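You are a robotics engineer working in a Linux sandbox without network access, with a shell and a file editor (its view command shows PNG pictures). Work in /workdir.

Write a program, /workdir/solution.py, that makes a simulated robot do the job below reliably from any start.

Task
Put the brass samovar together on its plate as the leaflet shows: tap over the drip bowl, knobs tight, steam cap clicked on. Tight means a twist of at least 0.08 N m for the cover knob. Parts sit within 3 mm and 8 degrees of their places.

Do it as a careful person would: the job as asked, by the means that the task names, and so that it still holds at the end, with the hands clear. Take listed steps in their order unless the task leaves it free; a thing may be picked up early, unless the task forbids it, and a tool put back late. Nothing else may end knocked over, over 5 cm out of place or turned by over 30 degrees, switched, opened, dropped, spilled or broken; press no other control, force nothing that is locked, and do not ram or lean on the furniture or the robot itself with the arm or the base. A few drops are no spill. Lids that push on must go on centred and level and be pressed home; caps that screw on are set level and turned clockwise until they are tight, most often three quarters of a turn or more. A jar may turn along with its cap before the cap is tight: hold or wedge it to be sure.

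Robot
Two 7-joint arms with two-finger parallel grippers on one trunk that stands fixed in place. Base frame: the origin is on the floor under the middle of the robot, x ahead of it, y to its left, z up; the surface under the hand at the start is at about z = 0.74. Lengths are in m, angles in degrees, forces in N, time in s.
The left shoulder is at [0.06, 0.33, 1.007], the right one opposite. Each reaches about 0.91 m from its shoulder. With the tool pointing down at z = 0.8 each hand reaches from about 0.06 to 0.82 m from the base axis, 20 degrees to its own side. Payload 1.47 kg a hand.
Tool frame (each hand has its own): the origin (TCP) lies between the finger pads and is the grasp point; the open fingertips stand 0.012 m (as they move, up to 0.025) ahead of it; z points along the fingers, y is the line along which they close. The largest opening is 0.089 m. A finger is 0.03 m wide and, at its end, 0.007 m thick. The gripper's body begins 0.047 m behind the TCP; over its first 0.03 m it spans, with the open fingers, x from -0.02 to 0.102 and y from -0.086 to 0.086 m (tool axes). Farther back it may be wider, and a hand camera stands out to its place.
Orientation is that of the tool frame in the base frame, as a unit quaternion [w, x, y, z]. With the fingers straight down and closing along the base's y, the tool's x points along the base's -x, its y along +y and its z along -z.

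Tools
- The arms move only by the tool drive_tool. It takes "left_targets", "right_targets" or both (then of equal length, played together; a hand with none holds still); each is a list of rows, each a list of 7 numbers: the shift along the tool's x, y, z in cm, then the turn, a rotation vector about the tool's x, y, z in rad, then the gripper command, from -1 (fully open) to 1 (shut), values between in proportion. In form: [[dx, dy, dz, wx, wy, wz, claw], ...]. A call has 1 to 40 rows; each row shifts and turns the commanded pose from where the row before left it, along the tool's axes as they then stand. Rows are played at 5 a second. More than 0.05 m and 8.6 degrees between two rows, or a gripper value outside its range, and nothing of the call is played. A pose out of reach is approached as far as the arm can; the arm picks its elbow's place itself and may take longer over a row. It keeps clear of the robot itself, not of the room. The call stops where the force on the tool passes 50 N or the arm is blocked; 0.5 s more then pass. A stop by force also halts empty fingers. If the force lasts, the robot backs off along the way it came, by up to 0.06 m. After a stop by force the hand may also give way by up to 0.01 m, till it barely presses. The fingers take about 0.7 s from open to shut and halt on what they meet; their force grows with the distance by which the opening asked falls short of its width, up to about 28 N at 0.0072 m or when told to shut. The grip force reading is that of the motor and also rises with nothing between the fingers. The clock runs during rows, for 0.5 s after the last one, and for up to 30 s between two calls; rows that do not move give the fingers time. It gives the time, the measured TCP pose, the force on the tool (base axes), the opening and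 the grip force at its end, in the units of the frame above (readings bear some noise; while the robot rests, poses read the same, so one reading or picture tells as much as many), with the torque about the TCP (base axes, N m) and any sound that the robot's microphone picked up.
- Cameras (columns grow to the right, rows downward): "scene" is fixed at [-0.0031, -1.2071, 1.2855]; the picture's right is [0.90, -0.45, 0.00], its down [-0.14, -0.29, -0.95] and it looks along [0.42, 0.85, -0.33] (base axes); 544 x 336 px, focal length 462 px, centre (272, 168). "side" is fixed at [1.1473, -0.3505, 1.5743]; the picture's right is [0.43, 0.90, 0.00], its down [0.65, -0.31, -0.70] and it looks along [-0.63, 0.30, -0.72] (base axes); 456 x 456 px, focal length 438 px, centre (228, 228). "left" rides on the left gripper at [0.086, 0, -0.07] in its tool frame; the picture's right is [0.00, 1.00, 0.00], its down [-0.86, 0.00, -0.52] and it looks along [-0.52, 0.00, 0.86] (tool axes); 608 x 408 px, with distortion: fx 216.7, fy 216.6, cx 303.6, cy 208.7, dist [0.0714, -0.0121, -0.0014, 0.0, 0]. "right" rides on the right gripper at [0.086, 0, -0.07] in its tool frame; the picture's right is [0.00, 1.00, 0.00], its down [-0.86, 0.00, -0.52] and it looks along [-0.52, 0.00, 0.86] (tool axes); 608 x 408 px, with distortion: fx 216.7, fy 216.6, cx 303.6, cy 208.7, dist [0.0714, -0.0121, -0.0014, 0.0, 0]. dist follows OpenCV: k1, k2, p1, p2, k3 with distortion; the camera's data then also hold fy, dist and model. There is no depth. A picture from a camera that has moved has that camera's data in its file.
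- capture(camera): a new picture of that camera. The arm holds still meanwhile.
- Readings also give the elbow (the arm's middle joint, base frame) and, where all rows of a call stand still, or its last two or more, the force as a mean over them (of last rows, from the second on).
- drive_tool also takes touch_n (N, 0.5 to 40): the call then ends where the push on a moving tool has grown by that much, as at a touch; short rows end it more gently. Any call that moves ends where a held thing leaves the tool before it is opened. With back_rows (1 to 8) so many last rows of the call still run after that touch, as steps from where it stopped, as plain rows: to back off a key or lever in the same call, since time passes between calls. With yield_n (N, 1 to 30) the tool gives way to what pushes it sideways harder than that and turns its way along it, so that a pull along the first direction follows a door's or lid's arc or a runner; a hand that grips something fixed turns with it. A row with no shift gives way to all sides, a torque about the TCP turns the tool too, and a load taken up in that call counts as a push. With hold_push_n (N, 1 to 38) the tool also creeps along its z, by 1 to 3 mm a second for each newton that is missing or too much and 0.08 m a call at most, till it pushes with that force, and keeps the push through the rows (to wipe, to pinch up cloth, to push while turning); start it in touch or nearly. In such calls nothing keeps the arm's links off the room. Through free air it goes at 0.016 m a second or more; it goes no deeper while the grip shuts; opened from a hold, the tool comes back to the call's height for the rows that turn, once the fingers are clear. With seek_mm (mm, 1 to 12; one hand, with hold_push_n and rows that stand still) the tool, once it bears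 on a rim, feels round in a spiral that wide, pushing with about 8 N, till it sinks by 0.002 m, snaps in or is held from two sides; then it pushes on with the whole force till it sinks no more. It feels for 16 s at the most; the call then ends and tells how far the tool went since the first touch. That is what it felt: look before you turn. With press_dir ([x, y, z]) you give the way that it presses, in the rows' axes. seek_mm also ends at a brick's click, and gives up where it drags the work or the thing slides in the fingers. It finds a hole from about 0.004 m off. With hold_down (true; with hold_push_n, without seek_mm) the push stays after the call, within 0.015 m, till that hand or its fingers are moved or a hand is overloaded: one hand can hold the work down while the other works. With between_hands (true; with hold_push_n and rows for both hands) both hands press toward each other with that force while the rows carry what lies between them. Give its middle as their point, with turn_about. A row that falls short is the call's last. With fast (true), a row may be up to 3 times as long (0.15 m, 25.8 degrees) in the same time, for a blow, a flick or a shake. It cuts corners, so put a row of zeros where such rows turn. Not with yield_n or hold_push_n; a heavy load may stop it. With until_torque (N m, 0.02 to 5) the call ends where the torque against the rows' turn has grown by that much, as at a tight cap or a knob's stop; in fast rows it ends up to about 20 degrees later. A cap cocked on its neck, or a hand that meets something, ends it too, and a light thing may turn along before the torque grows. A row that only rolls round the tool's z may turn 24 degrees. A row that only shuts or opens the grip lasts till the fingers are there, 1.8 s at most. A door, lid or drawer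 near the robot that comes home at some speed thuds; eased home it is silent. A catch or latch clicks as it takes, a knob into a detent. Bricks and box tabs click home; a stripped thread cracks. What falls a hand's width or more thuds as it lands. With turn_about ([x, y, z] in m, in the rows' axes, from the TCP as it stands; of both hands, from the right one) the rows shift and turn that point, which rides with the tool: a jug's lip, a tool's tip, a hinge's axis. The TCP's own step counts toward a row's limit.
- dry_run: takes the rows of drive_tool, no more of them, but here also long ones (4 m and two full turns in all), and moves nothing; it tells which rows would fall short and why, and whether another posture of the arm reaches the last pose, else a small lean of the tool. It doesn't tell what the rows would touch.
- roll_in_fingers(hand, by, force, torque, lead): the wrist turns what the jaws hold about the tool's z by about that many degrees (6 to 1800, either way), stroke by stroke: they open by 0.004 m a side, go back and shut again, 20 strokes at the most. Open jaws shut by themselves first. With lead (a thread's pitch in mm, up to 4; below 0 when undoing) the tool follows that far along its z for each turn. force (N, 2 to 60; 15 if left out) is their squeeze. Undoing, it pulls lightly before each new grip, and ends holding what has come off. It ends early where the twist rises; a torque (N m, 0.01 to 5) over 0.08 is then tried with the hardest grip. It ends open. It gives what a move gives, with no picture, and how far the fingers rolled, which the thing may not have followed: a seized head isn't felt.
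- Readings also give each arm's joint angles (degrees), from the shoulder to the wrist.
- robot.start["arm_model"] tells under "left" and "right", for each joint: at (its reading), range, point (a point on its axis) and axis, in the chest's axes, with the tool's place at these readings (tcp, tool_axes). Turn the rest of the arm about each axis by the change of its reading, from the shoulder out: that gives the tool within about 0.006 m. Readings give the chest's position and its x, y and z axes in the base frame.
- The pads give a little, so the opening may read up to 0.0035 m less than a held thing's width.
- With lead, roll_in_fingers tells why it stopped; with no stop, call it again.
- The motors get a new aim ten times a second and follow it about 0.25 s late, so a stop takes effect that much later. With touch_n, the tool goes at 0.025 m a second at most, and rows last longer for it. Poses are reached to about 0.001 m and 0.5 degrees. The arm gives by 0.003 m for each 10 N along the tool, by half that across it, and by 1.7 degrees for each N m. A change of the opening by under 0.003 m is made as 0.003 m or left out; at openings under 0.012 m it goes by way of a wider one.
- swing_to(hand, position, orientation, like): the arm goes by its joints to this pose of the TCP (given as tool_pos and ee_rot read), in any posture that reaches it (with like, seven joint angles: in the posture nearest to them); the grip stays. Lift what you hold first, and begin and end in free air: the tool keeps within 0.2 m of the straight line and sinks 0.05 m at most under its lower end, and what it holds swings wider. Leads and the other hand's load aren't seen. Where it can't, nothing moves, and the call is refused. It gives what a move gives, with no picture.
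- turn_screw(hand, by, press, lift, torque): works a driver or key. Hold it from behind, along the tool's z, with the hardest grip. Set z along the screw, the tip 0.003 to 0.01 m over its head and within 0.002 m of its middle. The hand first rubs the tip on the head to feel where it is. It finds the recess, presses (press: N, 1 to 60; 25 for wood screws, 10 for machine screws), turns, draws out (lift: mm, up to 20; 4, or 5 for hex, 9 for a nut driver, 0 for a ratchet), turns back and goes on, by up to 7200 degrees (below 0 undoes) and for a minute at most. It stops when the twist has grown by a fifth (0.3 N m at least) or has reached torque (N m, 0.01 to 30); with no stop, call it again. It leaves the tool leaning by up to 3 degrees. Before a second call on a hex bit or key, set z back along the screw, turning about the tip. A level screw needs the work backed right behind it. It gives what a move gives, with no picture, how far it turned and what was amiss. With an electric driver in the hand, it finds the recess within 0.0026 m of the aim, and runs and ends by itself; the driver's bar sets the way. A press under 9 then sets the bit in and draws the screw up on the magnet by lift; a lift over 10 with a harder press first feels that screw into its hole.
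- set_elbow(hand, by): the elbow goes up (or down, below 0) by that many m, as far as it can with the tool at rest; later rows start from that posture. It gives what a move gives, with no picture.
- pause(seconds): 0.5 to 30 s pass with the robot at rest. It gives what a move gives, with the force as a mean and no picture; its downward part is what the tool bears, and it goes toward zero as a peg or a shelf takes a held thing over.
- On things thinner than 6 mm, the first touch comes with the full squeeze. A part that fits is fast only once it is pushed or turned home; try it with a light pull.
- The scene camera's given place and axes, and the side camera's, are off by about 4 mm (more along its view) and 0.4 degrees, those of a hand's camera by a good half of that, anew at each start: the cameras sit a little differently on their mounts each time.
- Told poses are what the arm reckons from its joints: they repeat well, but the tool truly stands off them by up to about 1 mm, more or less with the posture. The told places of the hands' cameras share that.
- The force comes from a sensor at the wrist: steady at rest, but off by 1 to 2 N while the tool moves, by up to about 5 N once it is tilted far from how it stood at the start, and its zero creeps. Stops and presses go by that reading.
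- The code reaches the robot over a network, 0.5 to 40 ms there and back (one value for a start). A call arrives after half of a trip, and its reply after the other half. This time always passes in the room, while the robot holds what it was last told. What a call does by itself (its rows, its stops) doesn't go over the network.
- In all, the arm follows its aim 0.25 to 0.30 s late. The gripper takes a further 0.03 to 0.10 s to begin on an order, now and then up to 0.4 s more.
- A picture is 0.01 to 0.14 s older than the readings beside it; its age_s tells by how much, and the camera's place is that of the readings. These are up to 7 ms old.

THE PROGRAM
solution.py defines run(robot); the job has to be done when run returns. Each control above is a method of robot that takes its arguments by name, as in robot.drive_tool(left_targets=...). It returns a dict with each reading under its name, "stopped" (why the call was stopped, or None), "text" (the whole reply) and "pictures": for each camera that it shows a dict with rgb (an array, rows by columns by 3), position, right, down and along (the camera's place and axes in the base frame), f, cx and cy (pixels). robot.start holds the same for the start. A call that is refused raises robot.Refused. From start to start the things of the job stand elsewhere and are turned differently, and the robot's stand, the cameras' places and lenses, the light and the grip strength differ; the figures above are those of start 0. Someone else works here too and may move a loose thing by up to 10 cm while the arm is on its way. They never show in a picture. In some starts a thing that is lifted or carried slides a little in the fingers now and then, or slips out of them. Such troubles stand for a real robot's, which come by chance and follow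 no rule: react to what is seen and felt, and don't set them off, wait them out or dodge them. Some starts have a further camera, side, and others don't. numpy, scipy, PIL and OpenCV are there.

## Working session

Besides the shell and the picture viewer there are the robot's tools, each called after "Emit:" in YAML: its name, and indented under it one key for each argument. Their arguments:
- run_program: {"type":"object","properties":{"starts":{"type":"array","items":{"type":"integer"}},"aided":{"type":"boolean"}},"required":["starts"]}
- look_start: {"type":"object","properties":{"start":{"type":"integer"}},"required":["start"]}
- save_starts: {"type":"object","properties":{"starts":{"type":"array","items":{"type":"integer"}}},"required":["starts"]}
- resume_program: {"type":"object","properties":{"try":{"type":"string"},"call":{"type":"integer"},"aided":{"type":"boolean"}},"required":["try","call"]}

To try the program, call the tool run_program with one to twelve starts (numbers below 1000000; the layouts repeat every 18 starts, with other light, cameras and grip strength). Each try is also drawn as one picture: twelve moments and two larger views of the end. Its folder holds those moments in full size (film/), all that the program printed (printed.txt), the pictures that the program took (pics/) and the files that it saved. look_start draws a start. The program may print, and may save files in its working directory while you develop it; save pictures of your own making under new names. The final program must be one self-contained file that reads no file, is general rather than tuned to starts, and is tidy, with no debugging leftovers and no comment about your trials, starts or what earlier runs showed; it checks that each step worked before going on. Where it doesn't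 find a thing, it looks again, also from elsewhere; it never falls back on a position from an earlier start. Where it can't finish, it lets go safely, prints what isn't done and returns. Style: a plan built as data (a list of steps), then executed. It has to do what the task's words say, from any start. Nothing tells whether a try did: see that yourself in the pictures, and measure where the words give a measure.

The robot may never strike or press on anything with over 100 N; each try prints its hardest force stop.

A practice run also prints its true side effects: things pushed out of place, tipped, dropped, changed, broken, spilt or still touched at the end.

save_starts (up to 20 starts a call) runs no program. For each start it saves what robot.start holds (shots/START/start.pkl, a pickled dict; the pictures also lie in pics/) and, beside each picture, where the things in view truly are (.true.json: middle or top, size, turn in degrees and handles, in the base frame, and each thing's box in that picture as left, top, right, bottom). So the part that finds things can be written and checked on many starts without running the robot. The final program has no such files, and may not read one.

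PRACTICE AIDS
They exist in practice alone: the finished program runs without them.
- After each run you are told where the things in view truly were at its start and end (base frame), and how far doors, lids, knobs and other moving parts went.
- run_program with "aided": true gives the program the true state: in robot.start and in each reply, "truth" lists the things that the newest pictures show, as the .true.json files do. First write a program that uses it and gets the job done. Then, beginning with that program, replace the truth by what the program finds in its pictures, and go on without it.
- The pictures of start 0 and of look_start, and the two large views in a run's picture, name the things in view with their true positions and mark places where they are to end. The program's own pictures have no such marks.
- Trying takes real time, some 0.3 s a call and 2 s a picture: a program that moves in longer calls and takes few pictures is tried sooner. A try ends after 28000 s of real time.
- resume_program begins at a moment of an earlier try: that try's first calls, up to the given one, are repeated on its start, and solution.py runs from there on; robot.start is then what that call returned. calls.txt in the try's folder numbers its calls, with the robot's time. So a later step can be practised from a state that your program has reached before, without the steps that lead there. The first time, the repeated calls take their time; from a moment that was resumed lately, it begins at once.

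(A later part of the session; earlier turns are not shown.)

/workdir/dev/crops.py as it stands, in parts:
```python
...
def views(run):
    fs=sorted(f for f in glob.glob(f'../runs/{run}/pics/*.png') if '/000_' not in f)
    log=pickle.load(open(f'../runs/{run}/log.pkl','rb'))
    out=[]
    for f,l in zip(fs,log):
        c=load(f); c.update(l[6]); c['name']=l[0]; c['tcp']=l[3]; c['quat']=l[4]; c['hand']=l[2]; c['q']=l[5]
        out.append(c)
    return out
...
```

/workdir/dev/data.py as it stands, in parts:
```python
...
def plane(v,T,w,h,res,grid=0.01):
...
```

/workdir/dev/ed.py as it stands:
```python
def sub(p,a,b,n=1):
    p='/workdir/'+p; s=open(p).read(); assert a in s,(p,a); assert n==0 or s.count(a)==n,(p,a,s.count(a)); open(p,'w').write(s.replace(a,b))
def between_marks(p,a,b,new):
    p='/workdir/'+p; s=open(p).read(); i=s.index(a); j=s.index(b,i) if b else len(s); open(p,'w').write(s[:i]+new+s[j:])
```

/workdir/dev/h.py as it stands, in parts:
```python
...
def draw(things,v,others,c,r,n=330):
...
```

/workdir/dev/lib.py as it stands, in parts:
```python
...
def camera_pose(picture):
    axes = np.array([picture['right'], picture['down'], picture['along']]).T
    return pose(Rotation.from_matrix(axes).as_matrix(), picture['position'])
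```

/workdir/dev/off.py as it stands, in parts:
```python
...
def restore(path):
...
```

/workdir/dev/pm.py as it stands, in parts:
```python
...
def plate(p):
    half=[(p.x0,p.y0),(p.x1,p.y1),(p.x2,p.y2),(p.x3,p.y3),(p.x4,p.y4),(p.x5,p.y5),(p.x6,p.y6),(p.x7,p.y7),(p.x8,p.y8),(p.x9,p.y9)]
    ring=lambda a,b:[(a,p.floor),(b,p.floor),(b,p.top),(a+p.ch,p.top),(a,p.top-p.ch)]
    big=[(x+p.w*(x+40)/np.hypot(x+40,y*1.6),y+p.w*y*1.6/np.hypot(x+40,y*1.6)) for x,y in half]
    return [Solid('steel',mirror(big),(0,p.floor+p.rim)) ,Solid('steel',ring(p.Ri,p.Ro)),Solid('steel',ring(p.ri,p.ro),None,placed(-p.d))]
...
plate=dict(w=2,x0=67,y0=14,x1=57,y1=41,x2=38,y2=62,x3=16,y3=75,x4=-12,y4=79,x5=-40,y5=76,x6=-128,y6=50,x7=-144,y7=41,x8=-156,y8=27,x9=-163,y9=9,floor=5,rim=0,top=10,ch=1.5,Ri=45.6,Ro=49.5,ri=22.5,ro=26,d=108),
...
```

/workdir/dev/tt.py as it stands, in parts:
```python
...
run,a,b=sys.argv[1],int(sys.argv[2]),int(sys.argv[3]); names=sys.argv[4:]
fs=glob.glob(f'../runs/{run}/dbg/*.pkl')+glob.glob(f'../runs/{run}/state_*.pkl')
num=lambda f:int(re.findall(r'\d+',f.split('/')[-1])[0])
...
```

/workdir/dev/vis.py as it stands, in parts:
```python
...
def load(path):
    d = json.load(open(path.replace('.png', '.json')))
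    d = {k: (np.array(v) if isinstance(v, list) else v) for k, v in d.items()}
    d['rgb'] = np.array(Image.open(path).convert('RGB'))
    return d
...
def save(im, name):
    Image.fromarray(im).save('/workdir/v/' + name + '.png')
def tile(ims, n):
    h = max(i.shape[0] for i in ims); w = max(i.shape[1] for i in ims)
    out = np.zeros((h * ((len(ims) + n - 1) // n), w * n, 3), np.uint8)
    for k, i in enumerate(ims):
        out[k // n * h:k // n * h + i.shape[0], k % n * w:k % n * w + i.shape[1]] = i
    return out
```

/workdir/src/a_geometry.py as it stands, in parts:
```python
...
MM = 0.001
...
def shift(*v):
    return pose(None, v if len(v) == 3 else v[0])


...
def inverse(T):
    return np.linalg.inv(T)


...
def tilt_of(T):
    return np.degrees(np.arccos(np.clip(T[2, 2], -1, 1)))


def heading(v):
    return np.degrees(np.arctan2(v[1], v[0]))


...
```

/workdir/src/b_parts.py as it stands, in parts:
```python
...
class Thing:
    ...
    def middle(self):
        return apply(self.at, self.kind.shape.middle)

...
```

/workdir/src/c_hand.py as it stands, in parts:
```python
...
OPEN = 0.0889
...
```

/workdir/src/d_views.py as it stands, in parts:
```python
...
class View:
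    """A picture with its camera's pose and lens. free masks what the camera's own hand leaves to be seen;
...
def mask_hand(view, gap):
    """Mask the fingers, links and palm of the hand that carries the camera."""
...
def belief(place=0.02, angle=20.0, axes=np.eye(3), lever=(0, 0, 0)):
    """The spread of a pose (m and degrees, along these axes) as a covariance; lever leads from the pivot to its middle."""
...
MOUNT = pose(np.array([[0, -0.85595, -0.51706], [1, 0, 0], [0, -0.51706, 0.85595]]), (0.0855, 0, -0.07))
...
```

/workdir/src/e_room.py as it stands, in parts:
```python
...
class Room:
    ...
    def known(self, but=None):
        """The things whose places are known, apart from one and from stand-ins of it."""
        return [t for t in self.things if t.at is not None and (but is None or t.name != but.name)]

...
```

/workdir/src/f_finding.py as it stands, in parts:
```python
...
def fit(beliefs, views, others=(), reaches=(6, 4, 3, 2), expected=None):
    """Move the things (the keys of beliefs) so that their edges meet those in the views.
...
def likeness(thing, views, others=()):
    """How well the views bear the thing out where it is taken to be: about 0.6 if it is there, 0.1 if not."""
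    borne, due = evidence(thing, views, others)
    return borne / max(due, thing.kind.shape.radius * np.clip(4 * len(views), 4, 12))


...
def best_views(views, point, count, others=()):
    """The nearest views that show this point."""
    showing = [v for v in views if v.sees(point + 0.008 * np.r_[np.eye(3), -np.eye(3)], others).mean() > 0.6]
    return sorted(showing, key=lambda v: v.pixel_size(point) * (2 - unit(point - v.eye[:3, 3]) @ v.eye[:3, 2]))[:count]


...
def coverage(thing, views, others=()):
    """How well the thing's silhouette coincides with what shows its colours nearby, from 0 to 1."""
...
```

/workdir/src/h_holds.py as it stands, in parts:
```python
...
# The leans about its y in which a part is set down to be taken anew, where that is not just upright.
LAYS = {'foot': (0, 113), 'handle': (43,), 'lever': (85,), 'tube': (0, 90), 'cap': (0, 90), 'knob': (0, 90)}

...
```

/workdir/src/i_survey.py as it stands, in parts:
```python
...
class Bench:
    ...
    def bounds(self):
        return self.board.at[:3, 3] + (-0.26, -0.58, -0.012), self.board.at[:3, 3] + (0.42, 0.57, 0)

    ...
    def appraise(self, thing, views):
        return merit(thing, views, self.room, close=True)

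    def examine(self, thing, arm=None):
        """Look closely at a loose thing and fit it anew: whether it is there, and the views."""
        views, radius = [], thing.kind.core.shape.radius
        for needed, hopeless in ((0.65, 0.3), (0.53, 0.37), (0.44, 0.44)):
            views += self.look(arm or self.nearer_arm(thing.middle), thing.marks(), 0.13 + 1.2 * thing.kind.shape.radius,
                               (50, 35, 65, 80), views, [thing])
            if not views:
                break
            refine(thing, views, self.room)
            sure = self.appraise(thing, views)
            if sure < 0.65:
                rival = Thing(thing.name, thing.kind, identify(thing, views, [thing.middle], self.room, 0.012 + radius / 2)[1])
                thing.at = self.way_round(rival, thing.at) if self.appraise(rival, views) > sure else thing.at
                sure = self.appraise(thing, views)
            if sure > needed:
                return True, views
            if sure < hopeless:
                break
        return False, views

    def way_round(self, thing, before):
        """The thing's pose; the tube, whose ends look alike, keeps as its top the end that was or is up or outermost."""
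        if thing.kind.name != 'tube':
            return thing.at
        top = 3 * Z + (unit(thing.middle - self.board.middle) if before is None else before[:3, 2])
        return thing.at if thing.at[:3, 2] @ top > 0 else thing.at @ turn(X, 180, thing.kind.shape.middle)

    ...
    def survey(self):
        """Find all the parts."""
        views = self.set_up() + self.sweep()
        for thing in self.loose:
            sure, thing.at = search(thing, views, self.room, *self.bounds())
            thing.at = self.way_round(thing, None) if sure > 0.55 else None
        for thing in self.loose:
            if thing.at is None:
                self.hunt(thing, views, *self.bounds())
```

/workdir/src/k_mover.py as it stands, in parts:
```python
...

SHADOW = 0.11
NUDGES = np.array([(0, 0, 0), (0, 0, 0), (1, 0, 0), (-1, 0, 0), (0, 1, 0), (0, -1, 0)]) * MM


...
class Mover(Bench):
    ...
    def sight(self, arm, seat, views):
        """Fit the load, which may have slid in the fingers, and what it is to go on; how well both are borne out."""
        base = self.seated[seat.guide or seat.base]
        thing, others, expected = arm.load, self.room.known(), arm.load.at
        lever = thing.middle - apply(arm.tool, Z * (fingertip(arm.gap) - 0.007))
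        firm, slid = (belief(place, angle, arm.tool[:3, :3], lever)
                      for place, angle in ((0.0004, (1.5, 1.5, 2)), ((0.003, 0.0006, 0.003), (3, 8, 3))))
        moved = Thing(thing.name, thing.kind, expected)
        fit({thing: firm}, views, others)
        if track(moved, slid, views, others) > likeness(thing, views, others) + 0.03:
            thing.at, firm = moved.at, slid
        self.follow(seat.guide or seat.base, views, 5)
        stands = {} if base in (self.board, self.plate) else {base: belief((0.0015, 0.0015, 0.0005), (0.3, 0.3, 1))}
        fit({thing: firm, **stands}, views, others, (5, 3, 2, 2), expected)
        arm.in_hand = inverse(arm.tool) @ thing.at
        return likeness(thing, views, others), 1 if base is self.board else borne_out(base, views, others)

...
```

View /workdir/v/a.png

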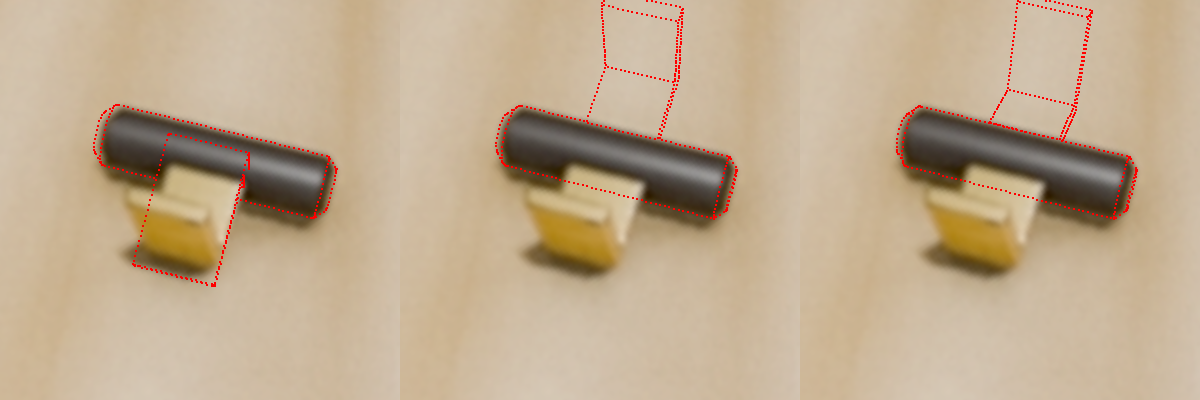

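```bash
cd /workdir/dev; ls ../runs/031_start20/dbg | head -12; ls ../runs/031_start29/dbg | grep -i cap | grep pkl; python3 - <<'E'
from off import *
from vis import *
import glob
ims=[]
f=sorted(glob.glob('../runs/031_start20/dbg/*sight_foot.pkl'))[0][8:]
B,T,V=restore(f)
for v in V: ims.append(draw([B.plate],v,B.room.known(),B.plate.middle,.14,600))
for f in sorted(glob.glob('../runs/031_start29/dbg/*examine_cap.pkl')):
    B,T,V=restore(f[8:]); print(f,len(V),round(B.appraise(T[0],V),2),round(likeness(T[0],V),2),round(coverage(T[0],V),2),T[0].middle.round(3),round(tilt_of(T[0].at)))
    ims.append(draw(T,V[0],B.room.known(),T[0].middle,.03,200))
a=np.concatenate(ims[:2],1); b=np.concatenate((ims[2:]+[ims[2]*0]*6)[:6],1)
save(np.concatenate([a,b]),'a')
E
grep -h 'sight foot' ../runs/031_start*/log.txt | awk '!s[FILENAME]++' | head -1; for r in 18 19 20 28 29 31 32 35; do grep -m1 'sight foot.*true-mine.*true-mine' ../runs/031_start$r/log.txt | sed 's/.*true-mine/'$r'/'; done
```

```text
039_examine_handle.pkl
039_examine_handle.png
041_examine_foot.pkl
041_examine_foot.png
052_sight_foot.pkl
052_sight_foot.png
069_sight_foot.pkl
069_sight_foot.png
072_sight_foot.pkl
072_sight_foot.png
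085_sight_foot.pkl
085_sight_foot.png
324_examine_cap.pkl
337_examine_cap.pkl
340_examine_cap.pkl
359_examine_cap.pkl
367_examine_cap.pkl
384_examine_cap.pkl
394_examine_cap.pkl
433_examine_cap.pkl
436_examine_cap.pkl
448_sight_cap.pkl
460_sits_cap.pkl
481_sits_cap.pkl
../runs/031_start29/dbg/324_examine_cap.pkl 2 0.37 0.36 0.24 [0.245 0.005 0.75 ] 133
../runs/031_start29/dbg/337_examine_cap.pkl 2 0.32 0.37 0.11 [ 0.292 -0.178  0.75 ] 135
../runs/031_start29/dbg/340_examine_cap.pkl 1 0.65 0.61 0.46 [0.246 0.097 0.75 ] 134
../runs/031_start29/dbg/359_examine_cap.pkl 3 0.27 0.25 0.18 [0.241 0.103 0.748] 90
../runs/031_start29/dbg/367_examine_cap.pkl 1 0.65 0.59 0.48 [0.256 0.154 0.75 ] 137
../runs/031_start29/dbg/384_examine_cap.pkl 2 0.35 0.34 0.22 [0.249 0.143 0.75 ] 131
../runs/031_start29/dbg/394_examine_cap.pkl 2 0.32 0.37 0.0 [0.239 0.013 0.748] 90
../runs/031_start29/dbg/433_examine_cap.pkl 3 0.29 0.27 0.22 [ 0.244 -0.333  0.75 ] 133
../runs/031_start29/dbg/436_examine_cap.pkl 1 0.67 0.63 0.45 [ 0.57  -0.408  0.76 ] 90
   # sight foot 1 [0.67 0.56] true-mine [0.6 0.  0.2] tilt 0/0.4 yaw 247.0/165.2 true-mine [1.  0.8 1.4] tilt 0/0.0 yaw 0.0/0.0
18 [1.  0.8 1.4] tilt 0/0.0 yaw 0.0/0.0
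19 [ 0.7 -1.1  1.3] tilt 0/0.0 yaw 0.0/-0.2
20 [4.3 2.  1.2] tilt 0/0.0 yaw 0.0/-0.2
28 [ 0.4 -0.7  1.1] tilt 0/0.0 yaw 0.0/-0.4
29 [-1.4  0.3  1.2] tilt 0/0.0 yaw 0.0/0.1
31 [ 1.8 -0.2  1.5] tilt 0/0.0 yaw -1.0/-1.0
32 [1.2 0.8 1.5] tilt 0/0.0 yaw 0.0/-0.2
35 [1.1 2.5 1.3] tilt 0/0.0 yaw 0.0/-0.3
```

View /workdir/v/a.png

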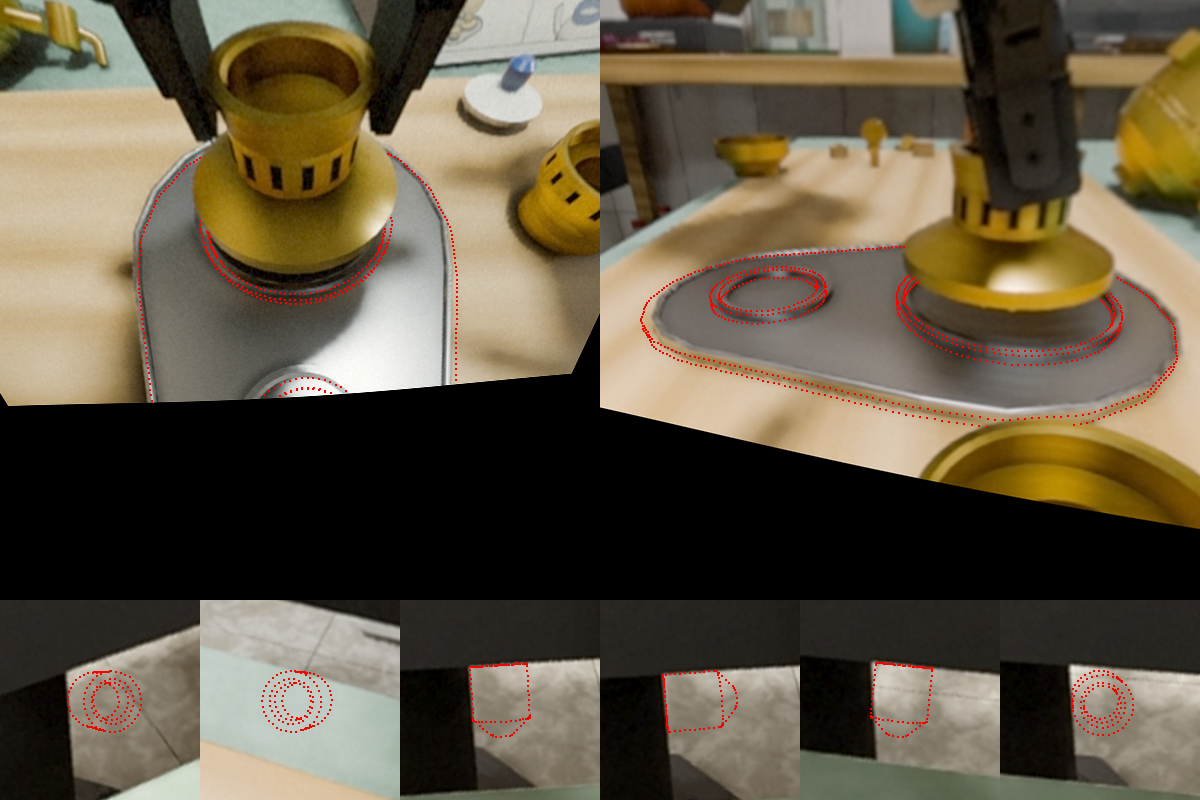

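```bash
cd /workdir/dev; cat ov.py | head -60; cat s1.py | head -60; ls ../runs/031_start29/pics | head -20; python3 - <<'E'
import json,glob,numpy as np
for n in range(18):
    T={}
    for f in glob.glob(f'/workdir/shots/{n}/pics/*.true.json'):
        d=json.load(open(f)); d=d if isinstance(d,list) else d.get('things',d)
        for t in d: T[(t['name'],tuple(np.round(t.get('centre',t.get('top',[0])),2)))]=t
    p=[t for k,t in T.items() if k[0]=='keyhole plate'][0]['centre']
    P=np.array([t['centre'] for k,t in T.items() if 'centre' in t and k[0] not in('keyhole plate',) and 'board' not in k[0] and 'leaflet' not in k[0]])-p
    print(n,p,P.min(0).round(3),P.max(0).round(3),len(P))
print({k[0] for k in T})
E
```

```text
from data import *
NAMES={'keyhole plate':'plate','samovar foot':'foot','drip bowl':'bowl','samovar tank':'tank','tap lever':'lever','fire tube':'tube','tank cover':'cover','side handle':'handle','chimney crown':'crown','little teapot':'pot','little teapot top':'lid','cover knob':'knob','steam cap':'cap','samovar parts board':'board','samovar leaflet':'leaflet'}
def overlay(t,v,n=200,margin=1.2,dots=True,others=(),c=None,r=None):
    c=t.middle if c is None else c; r=t.kind.shape.radius*margin if r is None else r
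    d=unit(c-v.eye[:3,3]); u=unit(np.cross(d,-v.eye[:3,1])); w=np.cross(u,d)
    F=pose(np.array([u,w,-d]).T,c); res=r*2/n
    im=plane(v,F,n,n,res,0)
    if dots:
      for t in [t]+list(others):
        pts,_=t.kind.shape.edges(apply(inverse(t.at),v.eye[:3,3]),res*4); pts=apply(t.at,pts); pts=pts[v.sees(pts,[o for o in others if o is not t])] if len(others) else pts; q=apply(inverse(F),pts); D=np.linalg.norm(c-v.eye[:3,3])
        q=q[:,:2]*(D/(D-q[:,2]))[:,None]/res*[1,-1]+n/2
        for a,b in q.astype(int):
            if 0<=a<n-1 and 0<=b<n-1: im[b:b+1+(n>250),a:a+1+(n>250)]=(0,60,255) if t.kind.shape.solids[0].colour in('brass','copper') and t.kind.name!='handle' else (255,0,0)
    return im
RUNS=[f'007_start{i}' for i in(0,1,2,5,12,13,14,17)]
class Fake:
    Refused=KeyError
    def __init__(s,n): s.start=pickle.load(open(f'../shots/{n%18}/start.pkl','rb'))
def unpack(D,B):
    V=[]
    for d in D:
        v=View.__new__(View); v.__dict__.update(d); a=B.arms[d['hand']=='right']; a.camera.__dict__.update(d['camera']); v.camera=a.camera
        v.fingers=[Thing('finger',KINDS['pad'],f) for f in d['fingers']]; V.append(v)
    return V
def bench(run):
    n=int(run.split('start')[1]); B=Bench(Fake(n)); D,ats,rests,rd=pickle.load(open(f'../runs/{run}/survey.pkl','rb'))
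    for t,a in zip(B.room.things,ats): t.at=a
    for a,r in zip(B.arms,rests): a.rest=r
    B.link.readings=rd; B.room.counter=B.board.at[1,3]+.6
    return B,unpack(D,B)
def layout(n,make=None):
    run=[r for r in sorted(os.listdir('../runs')) if r[:3] in('007','008') and r.endswith(f'start{n}') and os.path.exists(f'../runs/{r}/poses.pkl')][-1]
    B=make(Fake(n)) if make else Fitter(Fake(n)); P=pickle.load(open(f'../runs/{run}/poses.pkl','rb'))
    for k,a in P: [t for t in B.room.things if t.kind.name==k and t.at is None][0].at=a
    B.room.counter=B.board.at[1,3]+.61; B.link.readings=dict(B.link.readings)
    if n==12: B.loose[10].at=shift(.429,.389,.752)@turn(Z,250); B.loose[2].at=shift(.53,.375,.752)
    for t in B.loose:
        for _ in range(3): t.at=shift(-Z*B.room.drop(t))@t.at
    return B
from ov import *
V,th=survey('007_start0')
print([(v.hand,v.tag) for v in V])
save(tile([v.rgb for v in V if v.tag!='start'][:12],3),'s1')
000_left.json
000_left.png
000_right.json
000_right.png
000_scene.json
000_scene.png
000_side.json
000_side.png
004_right.json
004_right.png
008_left.json
008_left.png
010_right.json
010_right.png
012_right.json
012_right.png
015_right.json
015_right.png
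017_right.json
017_right.png
0 [0.483, -0.02, 0.757] [-0.163 -0.455 -0.007] [0.203 0.54  0.045] 14
1 [0.533, 0.03, 0.757] [-0.184 -0.457 -0.003] [0.217 0.43  0.065] 14
2 [0.633, -0.07, 0.757] [-0.17  -0.482 -0.007] [0.23  0.446 0.065] 14
3 [0.483, 0.13, 0.757] [-0.17  -0.476 -0.012] [0.185 0.543 0.057] 14
4 [0.633, -0.07, 0.757] [-0.17  -0.411 -0.007] [0.168 0.464 0.053] 14
5 [0.533, 0.03, 0.757] [-0.157 -0.474 -0.007] [0.162 0.54  0.057] 14
6 [0.433, 0.08, 0.757] [-0.146 -0.483 -0.009] [0.198 0.472 0.053] 14
7 [0.533, -0.07, 0.757] [-0.167 -0.469 -0.007] [0.206 0.463 0.065] 14
8 [0.583, 0.03, 0.757] [-0.12  -0.416 -0.002] [0.218 0.523 0.057] 14
9 [0.583, 0.13, 0.757] [-0.166 -0.456 -0.007] [0.231 0.461 0.065] 14
10 [0.583, -0.02, 0.757] [-0.154 -0.417  0.003] [0.127 0.477 0.065] 14
11 [0.489, -0.022, 0.757] [-0.152 -0.481 -0.001] [0.204 0.442 0.065] 14
12 [0.483, -0.02, 0.757] [-0.183 -0.477 -0.012] [0.166 0.47  0.065] 14
13 [0.526, -0.077, 0.757] [-0.149 -0.439 -0.007] [0.227 0.442 0.065] 14
14 [0.483, 0.03, 0.757] [-0.113 -0.469 -0.009] [0.185 0.436 0.065] 14
15 [0.568, 0.083, 0.757] [-0.144 -0.479 -0.012] [0.198 0.44  0.065] 14
16 [0.478, -0.078, 0.757] [-0.143 -0.423  0.   ] [0.216 0.488 0.053] 14
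17 [0.633, -0.02, 0.757] [-0.135 -0.472 -0.003] [0.225 0.521 0.065] 14
{'tank cover', 'tap lever', 'samovar foot', 'little teapot top', 'drip bowl', 'chimney crown', 'samovar parts board', 'little teapot', 'steam cap', 'fire tube', 'cover knob', 'side handle', 'samovar tank', 'keyhole plate'}
```

```bash
cd /workdir/dev; cat data.py vis.py lib.py | head -90; cat ../runs/031_start29/pics/010_right.json | head -c 700; head -45 ../runs/031_start29/log.txt | cut -c1-120 | grep -v swing
```

```text
from lib import *
def run_views(run):
    fs=sorted(f for f in glob.glob(f'../runs/{run}/pics/*.png') if '/000_' not in f)
    log=pickle.load(open(f'../runs/{run}/log.pkl','rb'))
    V=[]
    for h in('left','right'):
        items=[(f,l) for f,l in zip(fs,log) if l[2]==h]
        if not items: continue
        pics=[dict(l[6],rgb=load(f)['rgb']) for f,l in items]
        told=[inverse(quat_pose(l[3],l[4]))@camera_pose(p) for p,(f,l) in zip(pics,items)]
        tm=pose(Rotation.from_matrix([t[:3,:3] for t in told]).mean().as_matrix(),np.mean([t[:3,3] for t in told],0))
        op=[p for p,(f,l) in zip(pics,items) if len(l)<8 or l[7][h+'_finger_gap']>.088]
        mount,sup=calibrate_mount(op[:12])
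        for p,(f,l) in zip(pics,items):
            tool=camera_pose(p)@inverse(tm)
            v=View(p,tool@mount); v.tool=tool; v.name=l[0]; v.hand=h; v.mount=mount; v.q=l[5]; v.log=l; v.told=tm
            v.free[240:]=0
            V.append(v)
    return V
def truth(s):
    th={}
    for f in sorted(glob.glob(f'../shots/{s}/pics/*.true.json')):
        for t in json.load(open(f))['things']: th[(t['name'],tuple(t['centre']))]=t
    return list(th.values())
def plane(v,T,w,h,res,grid=0.01):
    j,i=np.meshgrid(np.arange(w)-w/2+.5,np.arange(h)-h/2+.5)
    P=apply(T,np.stack([j*res,-i*res,0*j],-1))
    uv=v.project(P).astype(np.float32)-.5
    im=cv2.remap((255*(v.rgb/255.)**.7).astype(np.uint8),uv[...,0],uv[...,1],cv2.INTER_CUBIC)
    if grid:
        for k in range(-100,100):
            a=int(round(w/2+k*grid/res)); b=int(round(h/2+k*grid/res)); col=(255,0,0) if k%5 else (0,0,255)
            if 0<=a<w: im[::(4 if k else 1),a]=col
            if 0<=b<h: im[b,::(4 if k else 1)]=col
    return im
def cached(run):
    f=f'/workdir/dev/cache_{run}.pkl'
    if not os.path.exists(f): pickle.dump([v.__dict__ for v in run_views(run)],open(f,'wb'))
    out=[]
    for d in pickle.load(open(f,'rb')):
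        v=View.__new__(View); v.__dict__.update(d); out.append(v)
    return out
def survey(run):
    log,things=pickle.load(open(f'../runs/{run}/log.pkl','rb')); V=[]
    for h in('left','right'):
        L=[l for l in log if l['side']==h]
        cam=Camera(calibrate_mount([l['pic'] for l in L[:2]]))
        for l in L:
            v=View(l['pic'],cam,l['tool']); mask_hand(v,OPEN); v.tag=l['tag']; v.hand=h; V.append(v)
    return V,things
import numpy as np, cv2, json
from PIL import Image
def load(path):
    d = json.load(open(path.replace('.png', '.json')))
    d = {k: (np.array(v) if isinstance(v, list) else v) for k, v in d.items()}
    d['rgb'] = np.array(Image.open(path).convert('RGB'))
    return d
def project(c, P):
    P = np.asarray(P, float) - c['position']
    z = P @ c['along']; x = P @ c['right'] / z; y = P @ c['down'] / z
    if 'dist' in c:
        k1, k2, p1, p2, k3 = c['dist']
        r2 = np.minimum(x * x + y * y, 4.0); g = 1 + k1 * r2 + k2 * r2 ** 2 + k3 * r2 ** 3
        x, y = x * g + 2 * p1 * x * y + p2 * (r2 + 2 * x * x), y * g + p1 * (r2 + 2 * y * y) + 2 * p2 * x * y
    return np.stack([c['f'] * x + c['cx'], c.get('fy', c['f']) * y + c['cy']], -1)
def ortho(c, o, u, v, w, h, res):
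    j, i = np.meshgrid(np.arange(w) - w / 2, np.arange(h) - h / 2)
    P = np.array(o) + j[..., None] * res * np.array(u) + i[..., None] * res * np.array(v)
    uv = project(c, P).astype(np.float32)
    return cv2.remap(c['rgb'], uv[..., 0] - .5, uv[..., 1] - .5, cv2.INTER_CUBIC)
def save(im, name):
    Image.fromarray(im).save('/workdir/v/' + name + '.png')
def tile(ims, n):
    h = max(i.shape[0] for i in ims); w = max(i.shape[1] for i in ims)
    out = np.zeros((h * ((len(ims) + n - 1) // n), w * n, 3), np.uint8)
    for k, i in enumerate(ims):
        out[k // n * h:k // n * h + i.shape[0], k % n * w:k % n * w + i.shape[1]] = i
    return out
import glob,os,sys,json,pickle,time
os.environ.setdefault('OPENBLAS_NUM_THREADS','1')
for _f in sorted(glob.glob('/workdir/src/*.py')):
    exec(compile(open(_f).read(),_f,'exec'))
from vis import load,save,tile
def quat_pose(p,q): return pose(Rotation.from_quat([q[1],q[2],q[3],q[0]]).as_matrix(),p)
def camera_pose(picture):
    axes = np.array([picture['right'], picture['down'], picture['along']]).T
    return pose(Rotation.from_matrix(axes).as_matrix(), picture['position'])


{"position": [0.3579, -0.3934, 1.0538], "right": [-0.4186, -0.9064, -0.0558], "down": [-0.9019, 0.4078, 0.1424], "along": [-0.1063, 0.1099, -0.9883], "f": 216.7, "cx": 303.6, "cy": 208.7, "fy": 216.6, "dist": [0.0714, -0.0121, -0.0014, 0.0, 0], "model": "radial", "age_s": 0.033}== survey
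3 tNone r5 capture right  
6 tNone r13 capture left  
8 tNone r19 capture right  
10 tNone r21 capture right  
12 tNone r23 capture right  
14 tNone r25 capture right  
16 tNone r28 capture right  
18 tNone r30 capture right  
22 tNone r36 capture left  
26 tNone r43 capture left  
28 tNone r45 capture left  
30 tNone r47 capture left  
32 tNone r49 capture left  
34 tNone r51 capture left  
38 tNone r393 capture left  
41 tNone r402 capture left  
44 tNone r418 capture left  
```

```bash
cd /workdir/dev; cat > sv.py <<'E'
from off import *
def survey_views(run):
    st=min(glob.glob(f'../runs/{run}/state_*.pkl'),key=lambda f:int(f.split('_')[-1][:-4])); B=restore(st[8:]); V=[]
    for f in sorted(glob.glob(f'../runs/{run}/pics/*.png'))[:30]:
        if '/000_' in f or len(V)==14: continue
        p=load(f); a=B.arms['right' in f]; v=View(p,a.camera,camera_pose(p)@inverse(MOUNT)); mask_hand(v,OPEN); V.append(v)
    return B,V
def true_plate(run):
    for l in open(f'../runs/{run}/log.txt'):
        if 'sight foot' in l and l.count('true-mine')==2:
            s=l.split('true-mine')[2]; return np.array(s[s.index('[')+1:s.index(']')].split(),float)*MM
E
cat > tmp.py <<'E'
from sv import *
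ims=[]
for n in (18,19,20,28,29,31,32,35):
    run=f'031_start{n}'; B,V=survey_views(run); true=B.plate.middle+true_plate(run); at=B.plate.at
    e=lambda:f'{((true-B.plate.middle)*1000).round(1)[:2]} {heading(B.plate.at[:3,0]):.1f}'
    out=[e()]
    fit({B.plate:belief((.004,.004,.0003),(.05,.05,1))},best_views(V,B.plate.middle,6),B.room.known()); out.append(e()); at2=B.plate.at
    f=[f for f in sorted(glob.glob(f'../runs/{run}/dbg/*sight_foot.pkl'))]
    for g in f:
        B2,T,W=restore(g[8:])
        if len(T)==2: break
    for a in (at,at2):
        B.plate.at=a; B2.plate.at=a
        fit({T[0]:belief(.0004,1.5),B2.plate:belief((.002,.002,.0003),(.05,.05,.7))},W,B2.room.known(),(5,3,2,2)); B.plate.at=B2.plate.at; out.append(e())
    print(n,*out,sep=' | ')
    if n in(20,29,35):
        v=V[3]; ims.append(plane(v,shift(B.board.at[:3,3]+(-.2,-.1,-.012)),400,400,.0007,.01)); 
save(tile(ims,3),'a')
E
python3 tmp.py
```

```text
18 | [1.  0.8] 0.0 | [ 0.6 -0.4] 0.2 | [1.8 1.2] 0.3 | [ 1.1 -0.5] 0.4
19 | [ 0.7 -1.1] -0.2 | [ 0.4 -1.3] 0.0 | [ 1.9 -0.1] -0.2 | [ 1.6 -0.1] -0.1
20 | [4.3 2. ] -0.2 | [2.8 1.1] 0.2 | [1.8 0.4] -0.1 | [1.7 0.2] -0.0
28 | [ 0.4 -0.7] -0.4 | [ 1.5 -0.7] -0.2 | [ 0.7 -0.6] -0.4 | [1.  0.2] 0.2
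29 | [-1.4  0.3] 0.1 | [ 0.8 -1.1] 0.4 | [1.3 0.6] 0.4 | [1.8 0.3] 0.4
31 | [ 1.8 -0.2] -1.0 | [ 1.5 -0.7] -0.7 | [1.7 0.1] -0.9 | [ 1.5 -0. ] -0.9
32 | [1.2 0.8] -0.2 | [-0.9 -0.7] 0.1 | [ 0.9 -0.1] -0.1 | [ 0.8 -0.2] -0.1
35 | [1.1 2.5] -0.3 | [-0.5 -0.2] -0.1 | [1.1 1.8] -0.2 | [ 0.1 -0.4] 0.1
```

View /workdir/v/a.png

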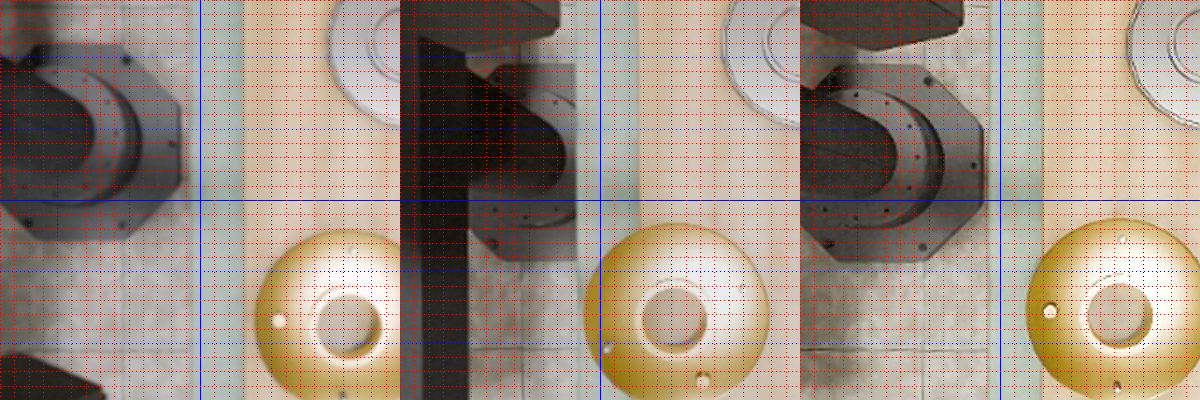

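```bash
cd /workdir/dev; python3 - <<'E'
from ed import *
sub('src/i_survey.py',"(-0.26, -0.58, -0.012)","(-0.21, -0.58, -0.012)")
sub('src/i_survey.py','''        """Look closely at a loose thing and fit it anew: whether it is there, and the views."""''','''        """Look closely at a loose thing from two or three sides and fit it anew: whether it is there, and the views."""''')
sub('src/i_survey.py',"((0.65, 0.3), (0.53, 0.37), (0.44, 0.44))","((np.inf, 0.3), (0.53, 0.37), (0.44, 0.44))")
sub('src/i_survey.py',"            if sure < 0.65:\n","            if sure < 0.65 or len(views) > 1 and tilt_of(thing.at) > 5:\n")
sub('src/i_survey.py',"""            thing.at = self.way_round(thing, None) if sure > 0.55 else None
""","""            thing.at = self.way_round(thing, None) if sure > 0.55 else None
        fit({self.plate: belief((0.004, 0.004, 0.0003), (0.05, 0.05, 1))}, best_views(views, self.plate.middle, 6), self.room.known())
""")
sub('src/k_mover.py',"""        stands = {} if base in (self.board, self.plate) else {base: belief((0.0015, 0.0015, 0.0005), (0.3, 0.3, 1))}
""","""        stands = {} if base is self.board else {base: FLAT if base is self.plate else STACKED}
""")
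sub('src/k_mover.py',"""SHADOW = 0.11
""","""SHADOW = 0.11
FLAT, STACKED = belief((0.002, 0.002, 0.0003), (0.05, 0.05, 0.7)), belief((0.0015, 0.0015, 0.0005), (0.3, 0.3, 1))
""")
sub('src/i_survey.py',"belief((0.004, 0.004, 0.0003), (0.05, 0.05, 1))}, best_views","belief((0.004, 0.004, 0.0003), (0.05, 0.05, 1))}, best_views")
sub('src/h_holds.py',"'handle': (43,)","'handle': (43, 60, 75, 90, 105)")
E
grep -n -B12 'SETBACK.*slipped' ../runs/031_start32/log.txt | grep -v capture | cut -c1-210 | sed 's/ r[0-9]* / /; s/, /,/g' | head -60
```

```text
118-   # plan bowl 1 seat 82 right 2.9
119-98 t175.2 drive_tool right 1x[0.0,0.0,0.0,0.0,0.0,0.0] c-0.93  [0.3783,0.2968,0.8753] F [0.4,-0.5,0.3] M [0.05,0.06,0.03] gap 0.0865 0.1  
120-99 t176.1 swing_to right   [0.3772,0.2925,0.8349] [55,48,7,71,10,54,114] F [0.4,-0.2,0.1] M [0.02,0.05,0.03] gap 0.0865 0.0  
121-   # near bowl 1 right (0,0,27) lean 15 in part 15
123-101 t177.5 drive_tool right 2x[0.06,-0.01,2.5,-0.0,0.0,0.0] c-0.93  [0.3741,0.2976,0.8101] F [0.2,-0.4,0.1] M [0.05,0.04,0.02] gap 0.0865 0.1  
124-102 t179.1 drive_tool right 5x[0.0,0.0,2.5,0.0,0.0,0.0] c-0.93 {'touch_n': 4} [0.3707,0.3027,0.786] F [0.2,-0.3,0.2] M [0.03,0.03,0.03] gap 0.0865 0.0  
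125-103 t180.6 drive_tool right 1x[0.0,0.0,0.0,0.0,0.0,0.0] c1.00  [0.3707,0.3026,0.7863] F [0.2,-0.4,0.3] M [0.04,0.03,0.03] gap 0.0719 27.5  
126-104 t182.3 drive_tool right 5x[-1.02,0.0,-3.87,0.0,0.0,0.0] c1.00  [0.371,0.3033,0.8261] F [0.2,-0.3,-0.6] M [0.04,0.04,0.02] gap 0.0719 27.9  
127-105 t183.3 swing_to right   [0.3764,0.2937,0.8671] [55,46,7,69,10,58,115] F [0.3,-0.3,0.2] M [0.04,0.06,0.03] gap 0.0649 3.7  
128-106 t183.8 swing_to right   [0.3766,0.294,0.868] [55,46,7,68,10,58,115] F [0.3,-0.1,0.2] M [0.01,0.06,0.02] gap 0.0024 3.2 stopped (right hand): the held thing left the tool 
129-   TEXT ['stopped (right hand): the held thing left the tool; the commanded pose is now the measured one']
130:   # SETBACK the bowl 1 slipped out of the fingers
--
273-   # plan handle 2 seat 9 left 9.6
274-219 t363.0 drive_tool left 1x[0.0,0.0,0.0,0.0,0.0,0.0] c-0.30  [0.5576,0.4888,0.8479] F [0.1,0.7,0.3] M [-0.1,0.02,0.0] gap 0.0583 0.1  
275-220 t363.9 swing_to left   [0.5552,0.517,0.8769] [-15,18,-3,109,-9,55,-72] F [0.0,0.3,0.2] M [-0.04,0.0,-0.01] gap 0.0583 0.0  
276-221 t367.3 swing_to left   [0.5707,0.4919,0.8167] [-15,24,-4,111,6,46,66] F [0.0,1.0,0.1] M [-0.13,-0.01,-0.01] gap 0.0583 0.1  
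277-   # near handle 2 left (20.7,0,26.6) lean 3 in part 60
279-223 t368.6 drive_tool left 2x[0.04,-0.01,2.82,-0.0,-0.0,0.0] c-0.30  [0.5707,0.4906,0.7887] F [0.0,0.6,0.4] M [-0.08,-0.01,-0.01] gap 0.0583 0.1  
280-224 t370.1 drive_tool left 5x[0.0,0.0,2.2,0.0,0.0,0.0] c-0.30 {'touch_n': 4} [0.5703,0.4899,0.7661] F [-0.1,0.8,0.2] M [-0.1,-0.01,0.0] gap 0.0583 0.1  
281-225 t372.0 drive_tool left 1x[0.0,0.0,0.0,0.0,0.0,0.0] c1.00  [0.5701,0.4899,0.766] F [0.2,0.7,0.0] M [-0.1,0.02,0.0] gap 0.0499 27.6  
282-226 t373.6 drive_tool left 5x[-0.21,0.01,-3.99,0.0,0.0,0.0] c1.00  [0.5702,0.4897,0.8059] F [0.1,0.5,-0.5] M [-0.06,0.02,0.0] gap 0.0499 27.7  
283-227 t375.3 swing_to left   [0.7388,0.4263,1.0305] [-6,27,-1,77,-4,56,88] F [0.1,1.9,1.0] M [-0.32,-0.02,-0.14] gap 0.0 21.9 stopped (left hand): the held thing left the tool {'heard': 'thud
284-   TEXT ['heard: thud','stopped (left hand): the held thing left the tool; the commanded pose is now the measured one']
285:   # SETBACK the handle 2 slipped out of the fingers
--
305-   # examine handle 2 [1.   0.84] true-mine [ 0.7 -0.3  0.2] tilt 43/42.7 yaw 77.0/-13.1
306-   # plan handle 2 seat 37 left 6.5
307-244 t413.7 drive_tool left 1x[0.0,0.0,0.0,0.0,0.0,0.0] c-0.30  [0.7111,0.3916,0.8277] F [0.2,1.3,-0.1] M [-0.14,0.0,-0.07] gap 0.0581 0.1  
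308-245 t415.3 swing_to left   [0.774,0.3754,0.8174] [-7,54,5,62,-2,56,-17] F [-0.1,1.1,0.0] M [-0.15,-0.01,-0.02] gap 0.0581 0.2  
309-   # near handle 2 left (20.7,0,26.6) lean 7 in part 50
311-247 t416.5 drive_tool left 2x[-0.02,-0.06,2.78,0.01,0.0,-0.0] c-0.30  [0.7777,0.375,0.7901] F [-0.2,0.6,-0.4] M [-0.07,-0.05,0.0] gap 0.0581 0.1  
312-248 t418.0 drive_tool left 5x[0.0,0.0,2.2,0.0,0.0,0.0] c-0.30 {'touch_n': 4} [0.7798,0.3748,0.768] F [0.1,1.1,0.0] M [-0.14,0.01,-0.02] gap 0.0581 0.1  
313-249 t419.5 drive_tool left 1x[0.0,0.0,0.0,0.0,0.0,0.0] c1.00  [0.7797,0.3745,0.768] F [-0.2,1.5,-0.4] M [-0.18,-0.03,-0.03] gap 0.0499 27.6  
314-250 t421.0 drive_tool left 5x[0.53,-0.05,-3.96,0.0,0.0,0.0] c1.00  [0.7802,0.3746,0.8051] F [0.1,1.2,-0.2] M [-0.17,0.01,-0.04] gap 0.0 22.7 stopped in row 5 (left hand): the held thing lef
315-   TEXT []
316:   # SETBACK the handle 2 slipped out of the fingers
--
681-   # examine handle 1 [1.   0.72] true-mine [ 0.8 -0.6  0.9] tilt 160/158.0 yaw 164.0/73.7
682-   # plan handle 1 LAY-BY [-0.07  0.22  0.  ] tilt 60 12 left 14.6
683-540 t1081.8 drive_tool left 1x[0.0,0.0,0.0,0.0,0.0,0.0] c-0.30  [0.3607,0.1682,0.8184] F [0.0,0.9,0.8] M [-0.2,0.05,-0.02] gap 0.0581 0.0  
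684-541 t1087.8 swing_to left   [0.4072,0.3331,0.8955] [-27,12,0,125,38,90,-150] F [0.1,-0.7,1.3] M [0.26,-0.05,0.0] gap 0.0581 0.2  
685-542 t1088.8 swing_to left   [0.423,0.3329,0.8048] [-26,26,1,122,40,81,-156] F [-0.3,-0.7,1.1] M [0.25,-0.07,0.02] gap 0.0581 0.1  
686-   # near handle 1 left (20.7,0,26.6) lean 58 in part 100
688-544 t1089.9 drive_tool left 2x[0.08,0.0,2.91,0.0,0.0,0.0] c-0.30  [0.4163,0.3083,0.7899] F [0.0,-0.4,1.7] M [0.29,-0.08,0.02] gap 0.0581 0.1  
689-545 t1091.5 drive_tool left 5x[0.0,0.0,2.2,0.0,0.0,0.0] c-0.30 {'touch_n': 4} [0.4111,0.2909,0.7785] F [-0.5,-0.4,1.6] M [0.27,-0.1,0.06] gap 0.0581 0.1  
690-546 t1093.0 drive_tool left 1x[0.0,0.0,0.0,0.0,0.0,0.0] c1.00  [0.4111,0.2909,0.7787] F [-0.6,-0.1,1.9] M [0.27,-0.09,0.08] gap 0.0499 27.2  
691-547 t1094.6 drive_tool left 5x[3.4,0.01,-2.11,0.0,0.0,0.0] c1.00  [0.4111,0.2911,0.8193] F [-0.1,-0.2,1.7] M [0.26,-0.08,0.02] gap 0.0161 3.2 stopped in row 5 (left hand): the held thing le
692-   TEXT []
693:   # SETBACK the handle 1 slipped out of the fingers
```

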